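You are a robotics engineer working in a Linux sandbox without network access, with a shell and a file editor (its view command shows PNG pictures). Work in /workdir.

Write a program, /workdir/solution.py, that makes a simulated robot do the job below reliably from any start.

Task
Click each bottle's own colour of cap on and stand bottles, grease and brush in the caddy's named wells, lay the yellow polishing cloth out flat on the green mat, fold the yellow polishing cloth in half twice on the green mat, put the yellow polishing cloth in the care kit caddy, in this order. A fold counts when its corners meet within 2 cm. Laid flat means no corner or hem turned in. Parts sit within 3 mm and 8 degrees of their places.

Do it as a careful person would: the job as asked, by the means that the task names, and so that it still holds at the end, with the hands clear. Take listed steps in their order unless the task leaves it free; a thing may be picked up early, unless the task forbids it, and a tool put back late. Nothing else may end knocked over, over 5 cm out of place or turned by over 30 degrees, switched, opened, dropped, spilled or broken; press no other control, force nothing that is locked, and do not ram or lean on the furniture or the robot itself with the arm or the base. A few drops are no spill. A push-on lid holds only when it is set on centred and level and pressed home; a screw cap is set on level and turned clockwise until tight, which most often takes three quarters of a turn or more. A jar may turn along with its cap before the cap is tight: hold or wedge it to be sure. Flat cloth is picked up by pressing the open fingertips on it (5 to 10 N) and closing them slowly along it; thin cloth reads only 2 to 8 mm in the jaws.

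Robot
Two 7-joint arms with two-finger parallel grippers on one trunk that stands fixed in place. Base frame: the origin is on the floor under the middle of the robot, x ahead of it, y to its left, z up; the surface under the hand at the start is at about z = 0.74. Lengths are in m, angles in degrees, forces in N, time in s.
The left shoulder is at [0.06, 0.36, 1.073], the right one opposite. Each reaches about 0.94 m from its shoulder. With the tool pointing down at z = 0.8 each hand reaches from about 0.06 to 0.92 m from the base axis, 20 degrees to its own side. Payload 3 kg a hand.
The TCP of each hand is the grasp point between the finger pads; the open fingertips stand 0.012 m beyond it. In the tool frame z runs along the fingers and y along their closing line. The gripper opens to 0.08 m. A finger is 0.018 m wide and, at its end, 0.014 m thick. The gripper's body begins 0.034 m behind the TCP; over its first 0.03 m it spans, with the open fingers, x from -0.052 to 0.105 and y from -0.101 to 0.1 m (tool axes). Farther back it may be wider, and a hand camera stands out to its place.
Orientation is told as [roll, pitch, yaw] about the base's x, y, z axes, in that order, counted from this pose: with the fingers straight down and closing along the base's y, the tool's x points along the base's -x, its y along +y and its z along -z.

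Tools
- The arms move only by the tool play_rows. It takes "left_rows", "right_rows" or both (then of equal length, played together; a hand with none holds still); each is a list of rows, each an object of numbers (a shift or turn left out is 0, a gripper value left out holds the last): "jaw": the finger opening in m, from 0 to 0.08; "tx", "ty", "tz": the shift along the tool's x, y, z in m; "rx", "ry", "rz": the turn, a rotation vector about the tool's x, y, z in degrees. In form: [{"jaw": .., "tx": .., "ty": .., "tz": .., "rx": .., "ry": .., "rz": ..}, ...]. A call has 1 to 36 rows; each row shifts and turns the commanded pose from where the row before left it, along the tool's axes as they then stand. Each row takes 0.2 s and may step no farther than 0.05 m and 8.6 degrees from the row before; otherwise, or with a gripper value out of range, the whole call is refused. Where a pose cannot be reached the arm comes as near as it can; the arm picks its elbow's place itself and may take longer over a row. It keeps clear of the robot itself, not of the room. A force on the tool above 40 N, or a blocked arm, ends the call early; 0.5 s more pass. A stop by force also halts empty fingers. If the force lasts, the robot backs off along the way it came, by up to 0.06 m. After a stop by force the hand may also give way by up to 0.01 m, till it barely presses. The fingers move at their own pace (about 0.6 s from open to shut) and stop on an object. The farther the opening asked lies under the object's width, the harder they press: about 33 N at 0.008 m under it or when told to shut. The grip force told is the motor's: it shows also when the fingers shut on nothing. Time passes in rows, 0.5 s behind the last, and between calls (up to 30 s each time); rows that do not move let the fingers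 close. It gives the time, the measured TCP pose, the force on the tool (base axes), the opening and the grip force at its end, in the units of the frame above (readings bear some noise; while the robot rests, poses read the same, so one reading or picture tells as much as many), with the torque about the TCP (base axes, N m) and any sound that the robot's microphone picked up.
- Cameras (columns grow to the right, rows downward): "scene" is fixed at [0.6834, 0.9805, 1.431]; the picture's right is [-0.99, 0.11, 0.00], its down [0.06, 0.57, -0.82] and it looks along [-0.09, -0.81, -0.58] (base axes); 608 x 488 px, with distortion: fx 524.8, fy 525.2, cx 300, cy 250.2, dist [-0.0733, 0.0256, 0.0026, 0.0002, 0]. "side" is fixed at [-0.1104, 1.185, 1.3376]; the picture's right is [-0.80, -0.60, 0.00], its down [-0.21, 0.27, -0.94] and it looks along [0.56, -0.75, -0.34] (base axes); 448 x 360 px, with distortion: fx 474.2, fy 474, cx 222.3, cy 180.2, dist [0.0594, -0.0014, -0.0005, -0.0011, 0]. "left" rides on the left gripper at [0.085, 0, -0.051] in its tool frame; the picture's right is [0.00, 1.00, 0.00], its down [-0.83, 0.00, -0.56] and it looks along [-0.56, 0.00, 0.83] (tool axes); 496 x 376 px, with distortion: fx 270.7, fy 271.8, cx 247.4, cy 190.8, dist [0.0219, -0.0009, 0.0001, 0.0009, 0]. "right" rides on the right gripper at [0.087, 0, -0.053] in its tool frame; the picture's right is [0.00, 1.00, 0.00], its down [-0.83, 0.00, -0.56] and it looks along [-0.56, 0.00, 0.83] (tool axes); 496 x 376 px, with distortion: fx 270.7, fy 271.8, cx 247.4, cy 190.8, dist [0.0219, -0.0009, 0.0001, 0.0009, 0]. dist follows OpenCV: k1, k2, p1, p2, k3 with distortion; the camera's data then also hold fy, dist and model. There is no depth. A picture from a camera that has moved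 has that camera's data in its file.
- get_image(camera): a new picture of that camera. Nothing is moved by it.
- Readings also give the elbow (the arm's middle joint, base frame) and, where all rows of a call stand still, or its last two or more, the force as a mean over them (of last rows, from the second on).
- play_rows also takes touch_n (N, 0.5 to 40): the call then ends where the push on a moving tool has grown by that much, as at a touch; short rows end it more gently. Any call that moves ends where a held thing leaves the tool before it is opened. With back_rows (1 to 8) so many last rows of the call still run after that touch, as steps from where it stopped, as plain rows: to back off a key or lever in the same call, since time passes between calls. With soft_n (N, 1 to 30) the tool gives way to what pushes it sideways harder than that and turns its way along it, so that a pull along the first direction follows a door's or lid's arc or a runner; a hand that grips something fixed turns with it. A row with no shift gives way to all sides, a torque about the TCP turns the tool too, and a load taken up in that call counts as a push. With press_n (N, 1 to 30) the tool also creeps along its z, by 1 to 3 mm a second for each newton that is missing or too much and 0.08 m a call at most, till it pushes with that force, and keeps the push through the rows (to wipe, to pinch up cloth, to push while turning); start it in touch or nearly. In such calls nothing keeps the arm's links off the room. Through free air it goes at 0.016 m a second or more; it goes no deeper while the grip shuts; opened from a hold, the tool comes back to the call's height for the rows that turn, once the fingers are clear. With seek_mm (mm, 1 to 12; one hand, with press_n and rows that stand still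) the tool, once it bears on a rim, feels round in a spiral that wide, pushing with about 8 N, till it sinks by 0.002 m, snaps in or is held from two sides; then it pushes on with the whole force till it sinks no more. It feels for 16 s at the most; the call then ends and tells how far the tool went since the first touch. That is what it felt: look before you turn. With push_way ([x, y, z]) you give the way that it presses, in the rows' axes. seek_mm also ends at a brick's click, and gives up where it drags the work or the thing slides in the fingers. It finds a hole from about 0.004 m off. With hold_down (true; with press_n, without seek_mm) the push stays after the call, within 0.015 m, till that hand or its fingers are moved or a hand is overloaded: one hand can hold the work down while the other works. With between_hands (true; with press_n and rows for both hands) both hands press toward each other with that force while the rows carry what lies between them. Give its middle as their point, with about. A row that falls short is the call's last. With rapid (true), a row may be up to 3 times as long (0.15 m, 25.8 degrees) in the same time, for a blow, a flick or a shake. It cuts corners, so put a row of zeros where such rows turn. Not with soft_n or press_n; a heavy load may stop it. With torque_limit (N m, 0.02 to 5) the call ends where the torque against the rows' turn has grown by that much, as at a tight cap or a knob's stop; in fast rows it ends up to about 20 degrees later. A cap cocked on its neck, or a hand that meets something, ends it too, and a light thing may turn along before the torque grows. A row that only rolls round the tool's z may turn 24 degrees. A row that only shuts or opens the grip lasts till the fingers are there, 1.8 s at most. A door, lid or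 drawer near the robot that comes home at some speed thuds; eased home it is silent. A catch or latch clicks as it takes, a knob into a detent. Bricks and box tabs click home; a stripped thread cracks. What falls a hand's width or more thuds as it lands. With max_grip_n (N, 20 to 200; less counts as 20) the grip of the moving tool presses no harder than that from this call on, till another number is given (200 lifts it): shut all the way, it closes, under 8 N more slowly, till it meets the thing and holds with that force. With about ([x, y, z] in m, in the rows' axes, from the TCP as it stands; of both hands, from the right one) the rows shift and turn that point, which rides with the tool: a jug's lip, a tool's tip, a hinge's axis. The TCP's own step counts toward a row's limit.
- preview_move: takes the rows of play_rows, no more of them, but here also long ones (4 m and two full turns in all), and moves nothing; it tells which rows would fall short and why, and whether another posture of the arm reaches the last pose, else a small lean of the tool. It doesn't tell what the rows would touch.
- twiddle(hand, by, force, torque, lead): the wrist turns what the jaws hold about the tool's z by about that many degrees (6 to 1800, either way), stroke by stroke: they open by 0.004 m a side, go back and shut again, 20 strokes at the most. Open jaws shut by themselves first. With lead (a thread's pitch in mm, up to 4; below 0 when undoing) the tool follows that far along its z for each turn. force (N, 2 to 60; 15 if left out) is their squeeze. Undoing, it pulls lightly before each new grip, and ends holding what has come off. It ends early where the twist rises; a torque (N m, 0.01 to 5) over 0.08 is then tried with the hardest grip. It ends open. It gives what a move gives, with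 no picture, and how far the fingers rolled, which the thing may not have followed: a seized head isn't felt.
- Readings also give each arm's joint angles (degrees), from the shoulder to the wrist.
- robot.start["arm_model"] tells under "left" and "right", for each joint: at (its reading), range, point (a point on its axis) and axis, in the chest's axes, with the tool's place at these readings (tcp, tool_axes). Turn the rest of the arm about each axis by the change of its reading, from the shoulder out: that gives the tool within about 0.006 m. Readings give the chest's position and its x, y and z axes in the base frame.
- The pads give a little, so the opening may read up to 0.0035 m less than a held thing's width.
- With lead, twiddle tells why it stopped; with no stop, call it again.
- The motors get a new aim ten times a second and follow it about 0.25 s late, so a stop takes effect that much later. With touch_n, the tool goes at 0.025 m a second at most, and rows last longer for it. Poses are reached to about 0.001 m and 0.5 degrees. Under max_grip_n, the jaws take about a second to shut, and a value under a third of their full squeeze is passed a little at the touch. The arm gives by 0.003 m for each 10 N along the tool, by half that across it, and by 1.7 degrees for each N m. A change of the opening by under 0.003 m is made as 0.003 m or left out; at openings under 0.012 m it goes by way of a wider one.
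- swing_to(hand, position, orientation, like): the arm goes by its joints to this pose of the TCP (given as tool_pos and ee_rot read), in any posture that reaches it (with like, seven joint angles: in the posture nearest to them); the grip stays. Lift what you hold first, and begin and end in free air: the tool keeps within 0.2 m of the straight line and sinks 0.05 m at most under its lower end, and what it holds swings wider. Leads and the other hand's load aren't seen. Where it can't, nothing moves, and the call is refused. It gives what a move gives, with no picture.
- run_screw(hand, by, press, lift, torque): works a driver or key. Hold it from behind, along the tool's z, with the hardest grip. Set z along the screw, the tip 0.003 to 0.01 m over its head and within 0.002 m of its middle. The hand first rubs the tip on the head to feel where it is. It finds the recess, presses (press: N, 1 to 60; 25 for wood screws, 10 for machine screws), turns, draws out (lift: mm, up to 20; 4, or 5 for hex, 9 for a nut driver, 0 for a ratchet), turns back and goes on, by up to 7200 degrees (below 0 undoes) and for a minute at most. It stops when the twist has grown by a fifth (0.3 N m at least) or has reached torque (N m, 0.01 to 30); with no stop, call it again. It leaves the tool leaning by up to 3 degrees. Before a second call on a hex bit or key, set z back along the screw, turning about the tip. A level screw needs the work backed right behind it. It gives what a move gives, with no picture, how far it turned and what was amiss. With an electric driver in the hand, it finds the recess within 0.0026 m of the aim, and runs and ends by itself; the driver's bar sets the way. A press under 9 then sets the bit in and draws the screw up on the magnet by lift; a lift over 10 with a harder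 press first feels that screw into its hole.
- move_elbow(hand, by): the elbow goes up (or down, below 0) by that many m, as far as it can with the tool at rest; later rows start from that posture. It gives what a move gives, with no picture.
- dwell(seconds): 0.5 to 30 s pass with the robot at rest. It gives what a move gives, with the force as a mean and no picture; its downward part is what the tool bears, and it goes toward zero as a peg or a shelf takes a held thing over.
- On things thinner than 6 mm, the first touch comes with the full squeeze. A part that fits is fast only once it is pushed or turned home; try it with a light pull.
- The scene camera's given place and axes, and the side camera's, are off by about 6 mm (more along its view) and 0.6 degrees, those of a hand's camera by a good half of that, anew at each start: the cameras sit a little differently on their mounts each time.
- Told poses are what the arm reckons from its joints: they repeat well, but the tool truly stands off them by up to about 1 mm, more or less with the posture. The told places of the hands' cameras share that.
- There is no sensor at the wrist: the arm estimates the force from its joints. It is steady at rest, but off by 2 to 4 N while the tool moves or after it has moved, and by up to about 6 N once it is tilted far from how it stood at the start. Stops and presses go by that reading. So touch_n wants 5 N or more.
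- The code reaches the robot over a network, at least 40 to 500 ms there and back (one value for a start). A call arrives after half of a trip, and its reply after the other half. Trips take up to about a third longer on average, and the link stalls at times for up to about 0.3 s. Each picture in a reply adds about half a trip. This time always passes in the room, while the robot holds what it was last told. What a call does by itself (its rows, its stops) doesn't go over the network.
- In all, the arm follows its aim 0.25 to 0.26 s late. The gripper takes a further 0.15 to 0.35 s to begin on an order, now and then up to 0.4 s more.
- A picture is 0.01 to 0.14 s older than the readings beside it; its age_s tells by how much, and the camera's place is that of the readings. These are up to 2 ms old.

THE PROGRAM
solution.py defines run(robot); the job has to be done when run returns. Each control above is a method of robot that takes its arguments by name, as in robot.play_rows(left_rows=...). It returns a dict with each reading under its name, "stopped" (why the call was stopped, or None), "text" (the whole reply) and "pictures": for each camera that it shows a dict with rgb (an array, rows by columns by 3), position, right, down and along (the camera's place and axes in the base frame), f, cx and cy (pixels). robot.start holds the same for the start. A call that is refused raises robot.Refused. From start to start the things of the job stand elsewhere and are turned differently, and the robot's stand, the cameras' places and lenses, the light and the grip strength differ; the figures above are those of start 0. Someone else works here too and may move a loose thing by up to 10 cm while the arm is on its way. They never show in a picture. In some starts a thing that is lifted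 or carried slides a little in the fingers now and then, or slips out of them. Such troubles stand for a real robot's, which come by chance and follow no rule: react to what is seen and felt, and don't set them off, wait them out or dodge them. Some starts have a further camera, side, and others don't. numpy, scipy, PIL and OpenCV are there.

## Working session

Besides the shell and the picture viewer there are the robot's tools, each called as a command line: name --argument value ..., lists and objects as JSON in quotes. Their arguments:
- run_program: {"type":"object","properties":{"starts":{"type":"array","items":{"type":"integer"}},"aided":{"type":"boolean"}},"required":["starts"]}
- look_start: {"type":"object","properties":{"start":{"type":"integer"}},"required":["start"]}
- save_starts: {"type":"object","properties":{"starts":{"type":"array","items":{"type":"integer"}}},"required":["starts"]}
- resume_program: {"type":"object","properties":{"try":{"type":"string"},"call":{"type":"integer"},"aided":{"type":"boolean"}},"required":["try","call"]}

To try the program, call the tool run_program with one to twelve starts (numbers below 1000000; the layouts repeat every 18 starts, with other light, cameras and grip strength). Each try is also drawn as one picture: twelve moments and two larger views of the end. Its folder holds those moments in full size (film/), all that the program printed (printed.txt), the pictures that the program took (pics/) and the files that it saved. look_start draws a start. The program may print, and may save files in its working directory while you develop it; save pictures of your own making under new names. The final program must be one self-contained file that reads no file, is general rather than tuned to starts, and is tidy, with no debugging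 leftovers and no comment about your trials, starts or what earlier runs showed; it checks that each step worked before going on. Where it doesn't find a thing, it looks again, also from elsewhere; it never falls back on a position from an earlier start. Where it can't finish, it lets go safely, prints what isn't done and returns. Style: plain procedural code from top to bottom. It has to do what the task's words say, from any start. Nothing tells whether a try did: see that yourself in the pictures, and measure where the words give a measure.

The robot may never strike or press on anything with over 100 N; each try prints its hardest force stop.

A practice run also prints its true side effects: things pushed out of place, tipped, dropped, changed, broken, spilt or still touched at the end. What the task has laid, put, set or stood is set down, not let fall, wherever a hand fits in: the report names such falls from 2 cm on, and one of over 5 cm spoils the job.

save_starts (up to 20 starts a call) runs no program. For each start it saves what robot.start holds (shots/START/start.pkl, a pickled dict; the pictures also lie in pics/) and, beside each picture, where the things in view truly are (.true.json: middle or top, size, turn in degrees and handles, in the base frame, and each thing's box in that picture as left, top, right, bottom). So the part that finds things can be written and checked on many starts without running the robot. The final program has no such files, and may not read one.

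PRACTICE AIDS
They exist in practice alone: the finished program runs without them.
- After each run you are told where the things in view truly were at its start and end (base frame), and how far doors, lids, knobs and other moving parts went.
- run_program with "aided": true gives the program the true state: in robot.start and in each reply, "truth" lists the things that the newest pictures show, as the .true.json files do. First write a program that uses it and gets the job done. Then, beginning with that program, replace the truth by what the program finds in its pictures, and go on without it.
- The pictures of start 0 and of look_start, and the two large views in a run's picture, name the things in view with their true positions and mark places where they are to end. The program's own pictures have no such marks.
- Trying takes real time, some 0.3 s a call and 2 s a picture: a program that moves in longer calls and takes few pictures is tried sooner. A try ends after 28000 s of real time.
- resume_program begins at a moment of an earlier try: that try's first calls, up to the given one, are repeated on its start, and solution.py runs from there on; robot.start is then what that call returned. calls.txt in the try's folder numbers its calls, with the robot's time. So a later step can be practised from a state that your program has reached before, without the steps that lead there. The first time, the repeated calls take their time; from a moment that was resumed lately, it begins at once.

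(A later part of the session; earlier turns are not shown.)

run_program --starts '[100,101,102,103,104,105,106,107,108,109,110,115]' --aided true

```text
start 100: the program ran to its end; ended at 407 s after 188 calls; force stops 0; side effects: none; picture: runs/073_start100/film.png
truly, at the start (base frame, m): oil bottle middle [0.734, 0.008, 0.784], turned -174.0 degrees; wash bottle middle [0.757, -0.062, 0.789], turned -47.0 degrees; grease tub middle [0.537, 0.142, 0.759], turned 44.0 degrees; chain brush middle [0.639, -0.057, 0.758], turned 139.0 degrees; bottle cap middle [0.598, 0.125, 0.75], turned 86.0 degrees; bottle cap middle [0.5, 0.235, 0.75], turned -71.0 degrees; yellow polishing cloth middle [0.672, -0.214, 0.757], its own corners [[0.653, -0.246, 0.741], [0.596, -0.171, 0.741], [0.606, -0.268, 0.791], [0.78, -0.315, 0.741]], 30% lying open; green mat top [0.78, 0.309, 0.742], turned 135.0 degrees; care kit caddy top [0.448, 0.05, 0.744], turned -135.0 degrees; care kit caddy middle [0.479, 0.019, 0.751], turned -135.0 degrees
truly, at the end (base frame, m): oil bottle middle [0.749, -0.029, 0.755], turned -156.0 degrees; wash bottle middle [0.565, -0.032, 0.793], turned -35.0 degrees; grease tub middle [0.531, -0.064, 0.763], turned 19.0 degrees; chain brush middle [0.5, -0.097, 0.762], turned 46.0 degrees; bottle cap middle [0.765, -0.064, 0.755], turned 24.0 degrees; bottle cap middle [0.565, -0.032, 0.836], turned -110.0 degrees; yellow polishing cloth middle [0.672, -0.214, 0.757], its own corners [[0.653, -0.246, 0.741], [0.596, -0.171, 0.741], [0.606, -0.268, 0.791], [0.78, -0.315, 0.741]], 30% lying open; green mat top [0.78, 0.309, 0.742], turned 135.0 degrees; care kit caddy top [0.448, 0.05, 0.744], turned -135.0 degrees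; orange t-shirt middle [0.87, 0.019, 0.762], its own corners (two of the hem, then the upper outer ends) [[0.889, 0.071, 0.743], [0.871, 0.012, 0.742], [0.803, 0.039, 0.741], [0.982, -0.032, 0.741]], the middle of its top edge [0.862, -0.038, 0.742], 22% lying open; care kit caddy middle [0.479, 0.019, 0.751], turned -135.0 degrees

start 101: the program ran to its end; ended at 494 s after 237 calls; force stops 0; side effects: none; picture: runs/073_start101/film.png
truly, at the start (base frame, m): oil bottle middle [0.704, -0.027, 0.784], turned -23.0 degrees; wash bottle middle [0.605, 0.097, 0.789], turned -91.0 degrees; grease tub middle [0.55, 0.141, 0.759], turned -150.0 degrees; chain brush middle [0.425, 0.254, 0.758], turned -126.0 degrees; bottle cap middle [0.43, 0.321, 0.75], turned 114.0 degrees; bottle cap middle [0.51, 0.227, 0.75], turned -150.0 degrees; yellow polishing cloth middle [0.63, -0.138, 0.756], its own corners [[0.626, -0.165, 0.741], [0.549, -0.096, 0.741], [0.623, -0.193, 0.755], [0.717, -0.242, 0.741]], 27% lying open; green mat top [0.709, 0.38, 0.742], turned 135.0 degrees; care kit caddy top [0.377, 0.121, 0.744], turned -135.0 degrees; care kit caddy middle [0.408, 0.09, 0.751], turned -135.0 degrees; orange t-shirt middle [0.799, 0.089, 0.762], its own corners (two of the hem, then the upper outer ends) [[0.818, 0.141, 0.743], [0.8, 0.082, 0.742], [0.732, 0.11, 0.741], [0.911, 0.039, 0.741]], the middle of its top edge [0.792, 0.032, 0.742], 22% lying open
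truly, at the end (base frame, m): oil bottle middle [0.523, 0.069, 0.788], turned -2.0 degrees; wash bottle middle [0.491, 0.038, 0.793], turned -101.0 degrees; grease tub middle [0.458, 0.005, 0.763], turned 0.0 degrees; chain brush middle [0.426, -0.026, 0.762], turned 44.0 degrees; bottle cap middle [0.523, 0.069, 0.826], turned 94.0 degrees; bottle cap middle [0.491, 0.038, 0.836], turned -160.0 degrees; yellow polishing cloth middle [0.63, -0.138, 0.756], its own corners [[0.626, -0.165, 0.741], [0.549, -0.096, 0.741], [0.623, -0.193, 0.755], [0.717, -0.242, 0.741]], 27% lying open; green mat top [0.709, 0.38, 0.742], turned 135.0 degrees; care kit caddy top [0.376, 0.12, 0.744], turned -135.0 degrees; care kit caddy middle [0.406, 0.089, 0.751], turned -135.0 degrees; orange t-shirt middle [0.799, 0.089, 0.762], its own corners (two of the hem, then the upper outer ends) [[0.818, 0.141, 0.743], [0.8, 0.082, 0.742], [0.732, 0.11, 0.741], [0.911, 0.039, 0.741]], the middle of its top edge [0.792, 0.032, 0.742], 22% lying open

start 102: the program ran to its end; ended at 378 s after 177 calls; force stops 0; side effects: none; picture: runs/073_start102/film.png
truly, at the start (base frame, m): oil bottle middle [0.651, 0.013, 0.784], turned 159.0 degrees; wash bottle middle [0.751, -0.056, 0.789], turned -61.0 degrees; grease tub middle [0.556, 0.151, 0.759], turned -121.0 degrees; chain brush middle [0.485, 0.186, 0.758], turned -128.0 degrees; bottle cap middle [0.463, 0.269, 0.75], turned -4.0 degrees; bottle cap middle [0.506, 0.243, 0.75], turned 83.0 degrees; yellow polishing cloth middle [0.653, -0.166, 0.755], its own corners [[0.621, -0.195, 0.742], [0.581, -0.117, 0.741], [0.66, -0.214, 0.77], [0.754, -0.271, 0.741]], 27% lying open; green mat top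 [0.744, 0.345, 0.742], turned 135.0 degrees; care kit caddy top [0.413, 0.085, 0.744], turned -135.0 degrees; care kit caddy middle [0.443, 0.054, 0.751], turned -135.0 degrees; orange t-shirt middle [0.834, 0.054, 0.762], its own corners (two of the hem, then the upper outer ends) [[0.854, 0.106, 0.743], [0.836, 0.047, 0.742], [0.768, 0.075, 0.741], [0.947, 0.004, 0.741]], the middle of its top edge [0.827, -0.003, 0.742], 22% lying open
truly, at the end (base frame, m): oil bottle middle [0.559, 0.035, 0.788], turned 169.0 degrees; wash bottle middle [0.53, 0.005, 0.793], turned -54.0 degrees; grease tub middle [0.495, -0.028, 0.763], turned -131.0 degrees; chain brush middle [0.463, -0.061, 0.762], turned -135.0 degrees; bottle cap middle [0.559, 0.035, 0.826], turned 6.0 degrees; bottle cap middle [0.53, 0.005, 0.836], turned 50.0 degrees; yellow polishing cloth middle [0.653, -0.166, 0.755], its own corners [[0.621, -0.195, 0.742], [0.581, -0.117, 0.741], [0.66, -0.214, 0.77], [0.754, -0.271, 0.741]], 27% lying open; green mat top [0.744, 0.345, 0.742], turned 135.0 degrees; care kit caddy top [0.413, 0.085, 0.744], turned -135.0 degrees; care kit caddy middle [0.443, 0.055, 0.751], turned -135.0 degrees; orange t-shirt middle [0.834, 0.054, 0.762], its own corners (two of the hem, then the upper outer ends) [[0.854, 0.106, 0.743], [0.836, 0.047, 0.742], [0.768, 0.075, 0.741], [0.947, 0.004, 0.741]], the middle of its top edge [0.827, -0.003, 0.742], 22% lying open

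start 103: the program ran to its end; ended at 145 s after 98 calls; force stops 0; side effects: none; picture: runs/073_start103/film.png
truly, at the start (base frame, m): oil bottle middle [0.501, -0.307, 0.784], turned -174.0 degrees; wash bottle middle [0.473, -0.364, 0.789], turned -130.0 degrees; grease tub middle [0.489, -0.241, 0.759], turned -170.0 degrees; chain brush middle [0.474, -0.086, 0.758], turned 170.0 degrees; bottle cap middle [0.519, -0.046, 0.75], turned -172.0 degrees; bottle cap middle [0.519, -0.176, 0.75], turned 72.0 degrees; yellow polishing cloth middle [0.362, -0.442, 0.755], its own corners [[0.345, -0.456, 0.741], [0.361, -0.363, 0.741], [0.28, -0.47, 0.767], [0.361, -0.592, 0.741]], 29% lying open; green mat top [0.77, -0.182, 0.742], turned 90.0 degrees; care kit caddy top [0.352, -0.131, 0.744], turned -180.0 degrees; care kit caddy middle [0.352, -0.175, 0.751], turned -180.0 degrees; orange t-shirt middle [0.628, -0.452, 0.762], its own corners (two of the hem, then the upper outer ends) [[0.679, -0.428, 0.743], [0.624, -0.458, 0.742], [0.596, -0.39, 0.741], [0.672, -0.567, 0.741]], the middle of its top edge [0.583, -0.487, 0.742], 22% lying open
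truly, at the end (base frame, m): oil bottle middle [0.503, -0.307, 0.784], turned -174.0 degrees; wash bottle middle [0.474, -0.365, 0.789], turned -131.0 degrees; grease tub middle [0.489, -0.241, 0.759], turned -170.0 degrees; chain brush middle [0.368, -0.083, 0.754], turned -170.0 degrees; bottle cap middle [0.503, -0.307, 0.822], turned 168.0 degrees; bottle cap middle [0.474, -0.365, 0.832], turned 31.0 degrees; yellow polishing cloth middle [0.362, -0.442, 0.755], its own corners [[0.345, -0.456, 0.741], [0.361, -0.363, 0.741], [0.28, -0.47, 0.767], [0.361, -0.592, 0.741]], 29% lying open; green mat top [0.77, -0.182, 0.742], turned 90.0 degrees; care kit caddy top [0.352, -0.131, 0.744], turned -180.0 degrees; care kit caddy middle [0.352, -0.175, 0.751], turned -180.0 degrees

start 104: the program ran to its end; ended at 207 s after 108 calls; force stops 0; side effects: none; picture: runs/073_start104/film.png
truly, at the start (base frame, m): oil bottle middle [0.715, 0.007, 0.784], turned 80.0 degrees; wash bottle middle [0.691, -0.056, 0.789], turned 99.0 degrees; grease tub middle [0.651, 0.05, 0.759], turned -123.0 degrees; chain brush middle [0.572, 0.123, 0.758], turned -148.0 degrees; bottle cap middle [0.525, 0.181, 0.75], turned 134.0 degrees; bottle cap middle [0.487, 0.212, 0.75], turned -76.0 degrees; yellow polishing cloth middle [0.728, -0.231, 0.755], its own corners [[0.716, -0.258, 0.747], [0.664, -0.17, 0.741], [0.699, -0.286, 0.743], [0.821, -0.345, 0.744]], 28% lying open; green mat top [0.78, 0.309, 0.742], turned 135.0 degrees; care kit caddy top [0.448, 0.05, 0.744], turned -135.0 degrees; care kit caddy middle [0.479, 0.019, 0.751], turned -135.0 degrees
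truly, at the end (base frame, m): oil bottle middle [0.717, 0.003, 0.784], turned 79.0 degrees; wash bottle middle [0.692, -0.056, 0.789], turned 98.0 degrees; grease tub middle [0.651, 0.05, 0.759], turned -123.0 degrees; chain brush middle [0.501, -0.057, 0.772], turned -13.0 degrees; bottle cap middle [0.717, 0.003, 0.822], turned 123.0 degrees; bottle cap middle [0.692, -0.056, 0.832], turned -136.0 degrees; yellow polishing cloth middle [0.728, -0.231, 0.755], its own corners [[0.716, -0.258, 0.747], [0.664, -0.17, 0.741], [0.699, -0.286, 0.743], [0.821, -0.345, 0.744]], 28% lying open; green mat top [0.78, 0.309, 0.742], turned 135.0 degrees; care kit caddy top [0.448, 0.05, 0.744], turned -135.0 degrees; care kit caddy middle [0.479, 0.019, 0.751], turned -135.0 degrees; orange t-shirt middle [0.87, 0.019, 0.762], its own corners (two of the hem, then the upper outer ends) [[0.889, 0.071, 0.743], [0.871, 0.012, 0.742], [0.803, 0.039, 0.741], [0.982, -0.032, 0.741]], the middle of its top edge [0.862, -0.038, 0.742], 22% lying open

start 105: the program ran to its end; ended at 397 s after 238 calls; force stops 0; side effects: none; picture: runs/073_start105/film.png
truly, at the start (base frame, m): oil bottle middle [0.653, 0.024, 0.784], turned 35.0 degrees; wash bottle middle [0.618, 0.067, 0.789], turned -144.0 degrees; grease tub middle [0.582, 0.127, 0.759], turned 175.0 degrees; chain brush middle [0.53, 0.18, 0.758], turned -37.0 degrees; bottle cap middle [0.452, 0.286, 0.75], turned 135.0 degrees; bottle cap middle [0.397, 0.3, 0.75], turned -141.0 degrees; yellow polishing cloth middle [0.607, -0.068, 0.754], its own corners [[0.597, -0.087, 0.741], [0.541, -0.014, 0.741], [0.631, -0.115, 0.772], [0.674, -0.189, 0.741]], 26% lying open; green mat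 top [0.709, 0.38, 0.742], turned 135.0 degrees; care kit caddy top [0.377, 0.121, 0.744], turned -135.0 degrees; care kit caddy middle [0.408, 0.09, 0.751], turned -135.0 degrees; orange t-shirt middle [0.799, 0.089, 0.762], its own corners (two of the hem, then the upper outer ends) [[0.818, 0.141, 0.743], [0.8, 0.082, 0.742], [0.732, 0.11, 0.741], [0.911, 0.039, 0.741]], the middle of its top edge [0.792, 0.032, 0.742], 22% lying open
truly, at the end (base frame, m): oil bottle middle [0.594, -0.009, 0.76], turned 87.0 degrees; wash bottle middle [0.494, 0.04, 0.793], turned -147.0 degrees; grease tub middle [0.46, 0.006, 0.763], turned -170.0 degrees; chain brush middle [0.427, -0.025, 0.762], turned -135.0 degrees; bottle cap middle [0.561, -0.028, 0.765], turned 120.0 degrees; bottle cap middle [0.494, 0.04, 0.836], turned 176.0 degrees; yellow polishing cloth middle [0.593, -0.076, 0.751], its own corners [[0.585, -0.097, 0.741], [0.524, -0.028, 0.741], [0.601, -0.137, 0.759], [0.683, -0.184, 0.741]], 28% lying open; green mat top [0.709, 0.38, 0.742], turned 135.0 degrees; care kit caddy top [0.377, 0.12, 0.744], turned -135.0 degrees; care kit caddy middle [0.408, 0.09, 0.751], turned -135.0 degrees; orange t-shirt middle [0.799, 0.089, 0.762], its own corners (two of the hem, then the upper outer ends) [[0.818, 0.141, 0.743], [0.8, 0.082, 0.742], [0.732, 0.11, 0.741], [0.911, 0.039, 0.741]], the middle of its top edge [0.792, 0.032, 0.742], 22% lying open

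start 106: the program ran to its end; ended at 505 s after 240 calls; force stops 0; side effects: none; picture: runs/073_start106/film.png
truly, at the start (base frame, m): oil bottle middle [0.609, 0.075, 0.784], turned -149.0 degrees; wash bottle middle [0.523, 0.15, 0.789], turned 133.0 degrees; grease tub middle [0.424, 0.278, 0.759], turned -166.0 degrees; chain brush middle [0.678, 0.017, 0.758], turned -40.0 degrees; bottle cap middle [0.476, 0.24, 0.75], turned 32.0 degrees; bottle cap middle [0.556, 0.2, 0.75], turned -88.0 degrees; yellow polishing cloth middle [0.63, -0.16, 0.756], its own corners [[0.623, -0.192, 0.741], [0.558, -0.119, 0.741], [0.647, -0.189, 0.778], [0.729, -0.263, 0.741]], 26% lying open; green mat top [0.709, 0.38, 0.742], turned 135.0 degrees; care kit caddy top [0.377, 0.121, 0.744], turned -135.0 degrees; care kit caddy middle [0.408, 0.09, 0.751], turned -135.0 degrees; orange t-shirt middle [0.799, 0.089, 0.762], its own corners (two of the hem, then the upper outer ends) [[0.818, 0.141, 0.743], [0.8, 0.082, 0.742], [0.732, 0.11, 0.741], [0.911, 0.039, 0.741]], the middle of its top edge [0.792, 0.032, 0.742], 22% lying open
truly, at the end (base frame, m): oil bottle middle [0.524, 0.069, 0.788], turned 22.0 degrees; wash bottle middle [0.494, 0.04, 0.793], turned 123.0 degrees; grease tub middle [0.459, 0.006, 0.763], turned -176.0 degrees; chain brush middle [0.43, -0.026, 0.762], turned -136.0 degrees; bottle cap middle [0.524, 0.069, 0.826], turned -157.0 degrees; bottle cap middle [0.494, 0.04, 0.836], turned -77.0 degrees; yellow polishing cloth middle [0.63, -0.16, 0.756], its own corners [[0.623, -0.192, 0.741], [0.558, -0.119, 0.741], [0.647, -0.189, 0.778], [0.729, -0.263, 0.741]], 26% lying open; green mat top [0.709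, 0.38, 0.742], turned 135.0 degrees; care kit caddy top [0.377, 0.121, 0.744], turned -135.0 degrees; care kit caddy middle [0.408, 0.09, 0.751], turned -135.0 degrees; orange t-shirt middle [0.799, 0.089, 0.762], its own corners (two of the hem, then the upper outer ends) [[0.818, 0.141, 0.743], [0.8, 0.082, 0.742], [0.732, 0.11, 0.741], [0.911, 0.039, 0.741]], the middle of its top edge [0.792, 0.032, 0.742], 22% lying open

start 107: the program ran to its end; ended at 161 s after 98 calls; force stops 0; side effects: none; picture: runs/073_start107/film.png
truly, at the start (base frame, m): oil bottle middle [0.662, 0.041, 0.784], turned -122.0 degrees; wash bottle middle [0.752, -0.035, 0.789], turned -109.0 degrees; grease tub middle [0.624, 0.078, 0.759], turned -135.0 degrees; chain brush middle [0.574, 0.129, 0.758], turned -144.0 degrees; bottle cap middle [0.495, 0.239, 0.75], turned -129.0 degrees; bottle cap middle [0.498, 0.168, 0.75], turned -102.0 degrees; yellow polishing cloth middle [0.703, -0.214, 0.757], its own corners [[0.721, -0.23, 0.741], [0.625, -0.188, 0.741], [0.733, -0.263, 0.783], [0.828, -0.282, 0.741]], 25% lying open; green mat top [0.78, 0.309, 0.742], turned 135.0 degrees; care kit caddy top [0.448, 0.05, 0.744], turned -135.0 degrees; care kit caddy middle [0.479, 0.019, 0.751], turned -135.0 degrees; orange t-shirt middle [0.87, 0.019, 0.762], its own corners (two of the hem, then the upper outer ends) [[0.889, 0.071, 0.743], [0.871, 0.012, 0.742], [0.803, 0.039, 0.741], [0.982, -0.032, 0.741]], the middle of its top edge [0.862, -0.038, 0.742], 22% lying open
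truly, at the end (base frame, m): oil bottle middle [0.663, 0.04, 0.784], turned -122.0 degrees; wash bottle middle [0.752, -0.034, 0.789], turned -109.0 degrees; grease tub middle [0.626, 0.078, 0.759], turned -133.0 degrees; chain brush middle [0.575, 0.104, 0.75], turned -40.0 degrees; bottle cap middle [0.663, 0.04, 0.822], turned -126.0 degrees; bottle cap middle [0.752, -0.034, 0.832], turned -112.0 degrees; yellow polishing cloth middle [0.703, -0.214, 0.757], its own corners [[0.721, -0.23, 0.741], [0.625, -0.188, 0.741], [0.733, -0.263, 0.783], [0.828, -0.282, 0.741]], 25% lying open; green mat top [0.78, 0.309, 0.742], turned 135.0 degrees; care kit caddy top [0.448, 0.05, 0.744], turned -135.0 degrees; care kit caddy middle [0.479, 0.019, 0.751], turned -135.0 degrees; orange t-shirt middle [0.87, 0.019, 0.762], its own corners (two of the hem, then the upper outer ends) [[0.889, 0.071, 0.743], [0.871, 0.012, 0.742], [0.803, 0.039, 0.741], [0.982, -0.032, 0.741]], the middle of its top edge [0.862, -0.038, 0.742], 22% lying open

start 108: the program ran to its end; ended at 748 s after 390 calls; force stops 0; side effects: care oil on the floor; care oil cap on the floor; picture: runs/073_start108/film.png
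truly, at the start (base frame, m): oil bottle middle [0.67, 0.079, 0.784], turned -101.0 degrees; wash bottle middle [0.637, 0.018, 0.789], turned -35.0 degrees; grease tub middle [0.605, 0.12, 0.759], turned -133.0 degrees; chain brush middle [0.541, 0.165, 0.758], turned -118.0 degrees; bottle cap middle [0.451, 0.236, 0.75], turned 122.0 degrees; bottle cap middle [0.406, 0.271, 0.75], turned 111.0 degrees; yellow polishing cloth middle [0.589, -0.128, 0.756], its own corners [[0.588, -0.158, 0.741], [0.513, -0.096, 0.741], [0.575, -0.187, 0.772], [0.7, -0.217, 0.741]], 27% lying open; green mat top [0.709, 0.38, 0.742], turned 135.0 degrees; care kit caddy top [0.377, 0.121, 0.744], turned -135.0 degrees; care kit caddy middle [0.408, 0.09, 0.751], turned -135.0 degrees; orange t-shirt middle [0.799, 0.089, 0.762], its own corners (two of the hem, then the upper outer ends) [[0.818, 0.141, 0.743], [0.8, 0.082, 0.742], [0.732, 0.11, 0.741], [0.911, 0.039, 0.741]], the middle of its top edge [0.792, 0.032, 0.742], 22% lying open
truly, at the end (base frame, m): oil bottle middle [0.461, 0.388, 0.015], turned -131.0 degrees; wash bottle middle [0.486, 0.038, 0.793], turned -45.0 degrees; grease tub middle [0.452, 0.006, 0.763], turned -122.0 degrees; chain brush middle [0.421, -0.024, 0.762], turned -136.0 degrees; bottle cap middle [0.432, 0.413, 0.015], turned 49.0 degrees; bottle cap middle [0.486, 0.038, 0.836], turned 78.0 degrees; yellow polishing cloth middle [0.589, -0.128, 0.756], its own corners [[0.588, -0.158, 0.741], [0.513, -0.096, 0.741], [0.575, -0.187, 0.772], [0.7, -0.217, 0.741]], 27% lying open; green mat top [0.709, 0.38, 0.742], turned 135.0 degrees; care kit caddy top [0.372, 0.121, 0.744], turned -136.0 degrees; orange t-shirt middle [0.799,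 0.089, 0.762], its own corners (two of the hem, then the upper outer ends) [[0.818, 0.141, 0.743], [0.8, 0.082, 0.742], [0.732, 0.11, 0.741], [0.911, 0.039, 0.741]], the middle of its top edge [0.792, 0.032, 0.742], 22% lying open; care kit caddy middle [0.402, 0.09, 0.751], turned -136.0 degrees; folded orange t-shirt middle [0.94, 0.648, 0.792], turned -135.0 degrees; folded orange t-shirt middle [0.949, 0.638, 0.771], turned -134.0 degrees; folded orange t-shirt middle [0.945, 0.646, 0.75], turned -136.0 degrees

start 109: the program ran to its end; ended at 443 s after 231 calls; force stops 0; side effects: none; picture: runs/073_start109/film.png
truly, at the start (base frame, m): oil bottle middle [0.608, 0.11, 0.784], turned -133.0 degrees; wash bottle middle [0.654, 0.0, 0.789], turned 94.0 degrees; grease tub middle [0.544, 0.149, 0.759], turned -122.0 degrees; chain brush middle [0.477, 0.229, 0.758], turned -60.0 degrees; bottle cap middle [0.408, 0.288, 0.75], turned -146.0 degrees; bottle cap middle [0.438, 0.323, 0.75], turned 42.0 degrees; yellow polishing cloth middle [0.632, -0.114, 0.755], its own corners [[0.617, -0.138, 0.741], [0.556, -0.068, 0.741], [0.617, -0.172, 0.759], [0.7, -0.228, 0.741]], 28% lying open; green mat top [0.709, 0.38, 0.742], turned 135.0 degrees; care kit caddy top [0.377, 0.121, 0.744], turned -135.0 degrees; care kit caddy middle [0.408, 0.09, 0.751], turned -135.0 degrees
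truly, at the end (base frame, m): oil bottle middle [0.525, 0.069, 0.788], turned -62.0 degrees; wash bottle middle [0.495, 0.04, 0.793], turned 104.0 degrees; grease tub middle [0.461, 0.007, 0.763], turned -122.0 degrees; chain brush middle [0.429, -0.025, 0.762], turned -135.0 degrees; bottle cap middle [0.525, 0.069, 0.826], turned -105.0 degrees; bottle cap middle [0.495, 0.04, 0.836], turned 52.0 degrees; yellow polishing cloth middle [0.632, -0.114, 0.755], its own corners [[0.617, -0.138, 0.741], [0.556, -0.068, 0.741], [0.617, -0.172, 0.759], [0.7, -0.228, 0.741]], 28% lying open; green mat top [0.709, 0.38, 0.742], turned 135.0 degrees; care kit caddy top [0.377, 0.121, 0.744], turned -135.0 degrees; care kit caddy middle [0.408, 0.09, 0.751], turned -135.0 degrees; orange t-shirt middle [0.799, 0.089, 0.762], its own corners (two of the hem, then the upper outer ends) [[0.818, 0.141, 0.743], [0.8, 0.082, 0.742], [0.732, 0.11, 0.741], [0.911, 0.039, 0.741]], the middle of its top edge [0.792, 0.032, 0.742], 22% lying open

start 110: the program ran to its end; ended at 331 s after 183 calls; force stops 0; side effects: none; picture: runs/073_start110/film.png
truly, at the start (base frame, m): oil bottle middle [0.584, 0.092, 0.784], turned 117.0 degrees; wash bottle middle [0.718, -0.047, 0.789], turned -63.0 degrees; grease tub middle [0.553, 0.138, 0.759], turned -136.0 degrees; chain brush middle [0.521, 0.214, 0.758], turned -149.0 degrees; bottle cap middle [0.453, 0.256, 0.75], turned -6.0 degrees; bottle cap middle [0.428, 0.301, 0.75], turned 95.0 degrees; yellow polishing cloth middle [0.664, -0.158, 0.754], its own corners [[0.65, -0.181, 0.741], [0.594, -0.101, 0.741], [0.666, -0.245, 0.763], [0.742, -0.27, 0.741]], 28% lying open; green mat top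 [0.709, 0.38, 0.742], turned 135.0 degrees; care kit caddy top [0.377, 0.121, 0.744], turned -135.0 degrees; orange t-shirt middle [0.799, 0.089, 0.762], its own corners (two of the hem, then the upper outer ends) [[0.818, 0.141, 0.743], [0.8, 0.082, 0.742], [0.732, 0.11, 0.741], [0.911, 0.039, 0.741]], the middle of its top edge [0.792, 0.032, 0.742], 22% lying open; care kit caddy middle [0.408, 0.09, 0.751], turned -135.0 degrees
truly, at the end (base frame, m): oil bottle middle [0.539, 0.296, 0.786], turned 137.0 degrees; wash bottle middle [0.784, -0.047, 0.758], turned -100.0 degrees; grease tub middle [0.46, 0.007, 0.763], turned -136.0 degrees; chain brush middle [0.43, -0.025, 0.762], turned -135.0 degrees; bottle cap middle [0.539, 0.296, 0.824], turned 4.0 degrees; bottle cap middle [0.827, -0.055, 0.758], turned 80.0 degrees; yellow polishing cloth middle [0.664, -0.158, 0.754], its own corners [[0.65, -0.181, 0.741], [0.594, -0.101, 0.741], [0.666, -0.245, 0.763], [0.742, -0.27, 0.741]], 28% lying open; green mat top [0.709, 0.38, 0.742], turned 135.0 degrees; care kit caddy top [0.377, 0.121, 0.744], turned -135.0 degrees; orange t-shirt middle [0.799, 0.09, 0.762], its own corners (two of the hem, then the upper outer ends) [[0.818, 0.141, 0.743], [0.8, 0.082, 0.742], [0.732, 0.11, 0.741], [0.911, 0.039, 0.741]], the middle of its top edge [0.792, 0.032, 0.742], 22% lying open; care kit caddy middle [0.408, 0.09, 0.751], turned -135.0 degrees

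start 115: the program ran to its end; ended at 480 s after 251 calls; force stops 0; side effects: none; picture: runs/073_start115/film.png
truly, at the start (base frame, m): oil bottle middle [0.652, 0.134, 0.784], turned 133.0 degrees; wash bottle middle [0.695, 0.043, 0.789], turned 23.0 degrees; grease tub middle [0.584, 0.177, 0.759], turned -141.0 degrees; chain brush middle [0.506, 0.232, 0.758], turned -135.0 degrees; bottle cap middle [0.546, 0.283, 0.75], turned -92.0 degrees; bottle cap middle [0.485, 0.319, 0.75], turned -60.0 degrees; yellow polishing cloth middle [0.647, -0.129, 0.755], its own corners [[0.639, -0.154, 0.741], [0.584, -0.071, 0.741], [0.601, -0.197, 0.752], [0.744, -0.243, 0.741]], 30% lying open; green mat top [0.744, 0.415, 0.742], turned 135.0 degrees; care kit caddy top [0.413, 0.156, 0.744], turned -135.0 degrees; care kit caddy middle [0.443, 0.125, 0.751], turned -135.0 degrees; orange t-shirt middle [0.834, 0.125, 0.762], its own corners (two of the hem, then the upper outer ends) [[0.854, 0.177, 0.743], [0.836, 0.118, 0.742], [0.768, 0.145, 0.741], [0.947, 0.074, 0.741]], the middle of its top edge [0.827, 0.068, 0.742], 22% lying open
truly, at the end (base frame, m): oil bottle middle [0.56, 0.105, 0.788], turned 21.0 degrees; wash bottle middle [0.529, 0.074, 0.793], turned 33.0 degrees; grease tub middle [0.496, 0.042, 0.763], turned -109.0 degrees; chain brush middle [0.465, 0.011, 0.762], turned -135.0 degrees; bottle cap middle [0.56, 0.105, 0.826], turned 146.0 degrees; bottle cap middle [0.529, 0.074, 0.836], turned -30.0 degrees; yellow polishing cloth middle [0.647, -0.129, 0.755], its own corners [[0.639, -0.154, 0.741], [0.584, -0.071, 0.741], [0.601, -0.197, 0.752], [0.744, -0.243, 0.741]], 30% lying open; green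 mat top [0.744, 0.415, 0.742], turned 135.0 degrees; care kit caddy top [0.413, 0.156, 0.744], turned -135.0 degrees; care kit caddy middle [0.443, 0.125, 0.751], turned -135.0 degrees; orange t-shirt middle [0.834, 0.125, 0.762], its own corners (two of the hem, then the upper outer ends) [[0.854, 0.177, 0.743], [0.836, 0.118, 0.742], [0.768, 0.145, 0.741], [0.947, 0.074, 0.741]], the middle of its top edge [0.827, 0.068, 0.742], 22% lying open
```

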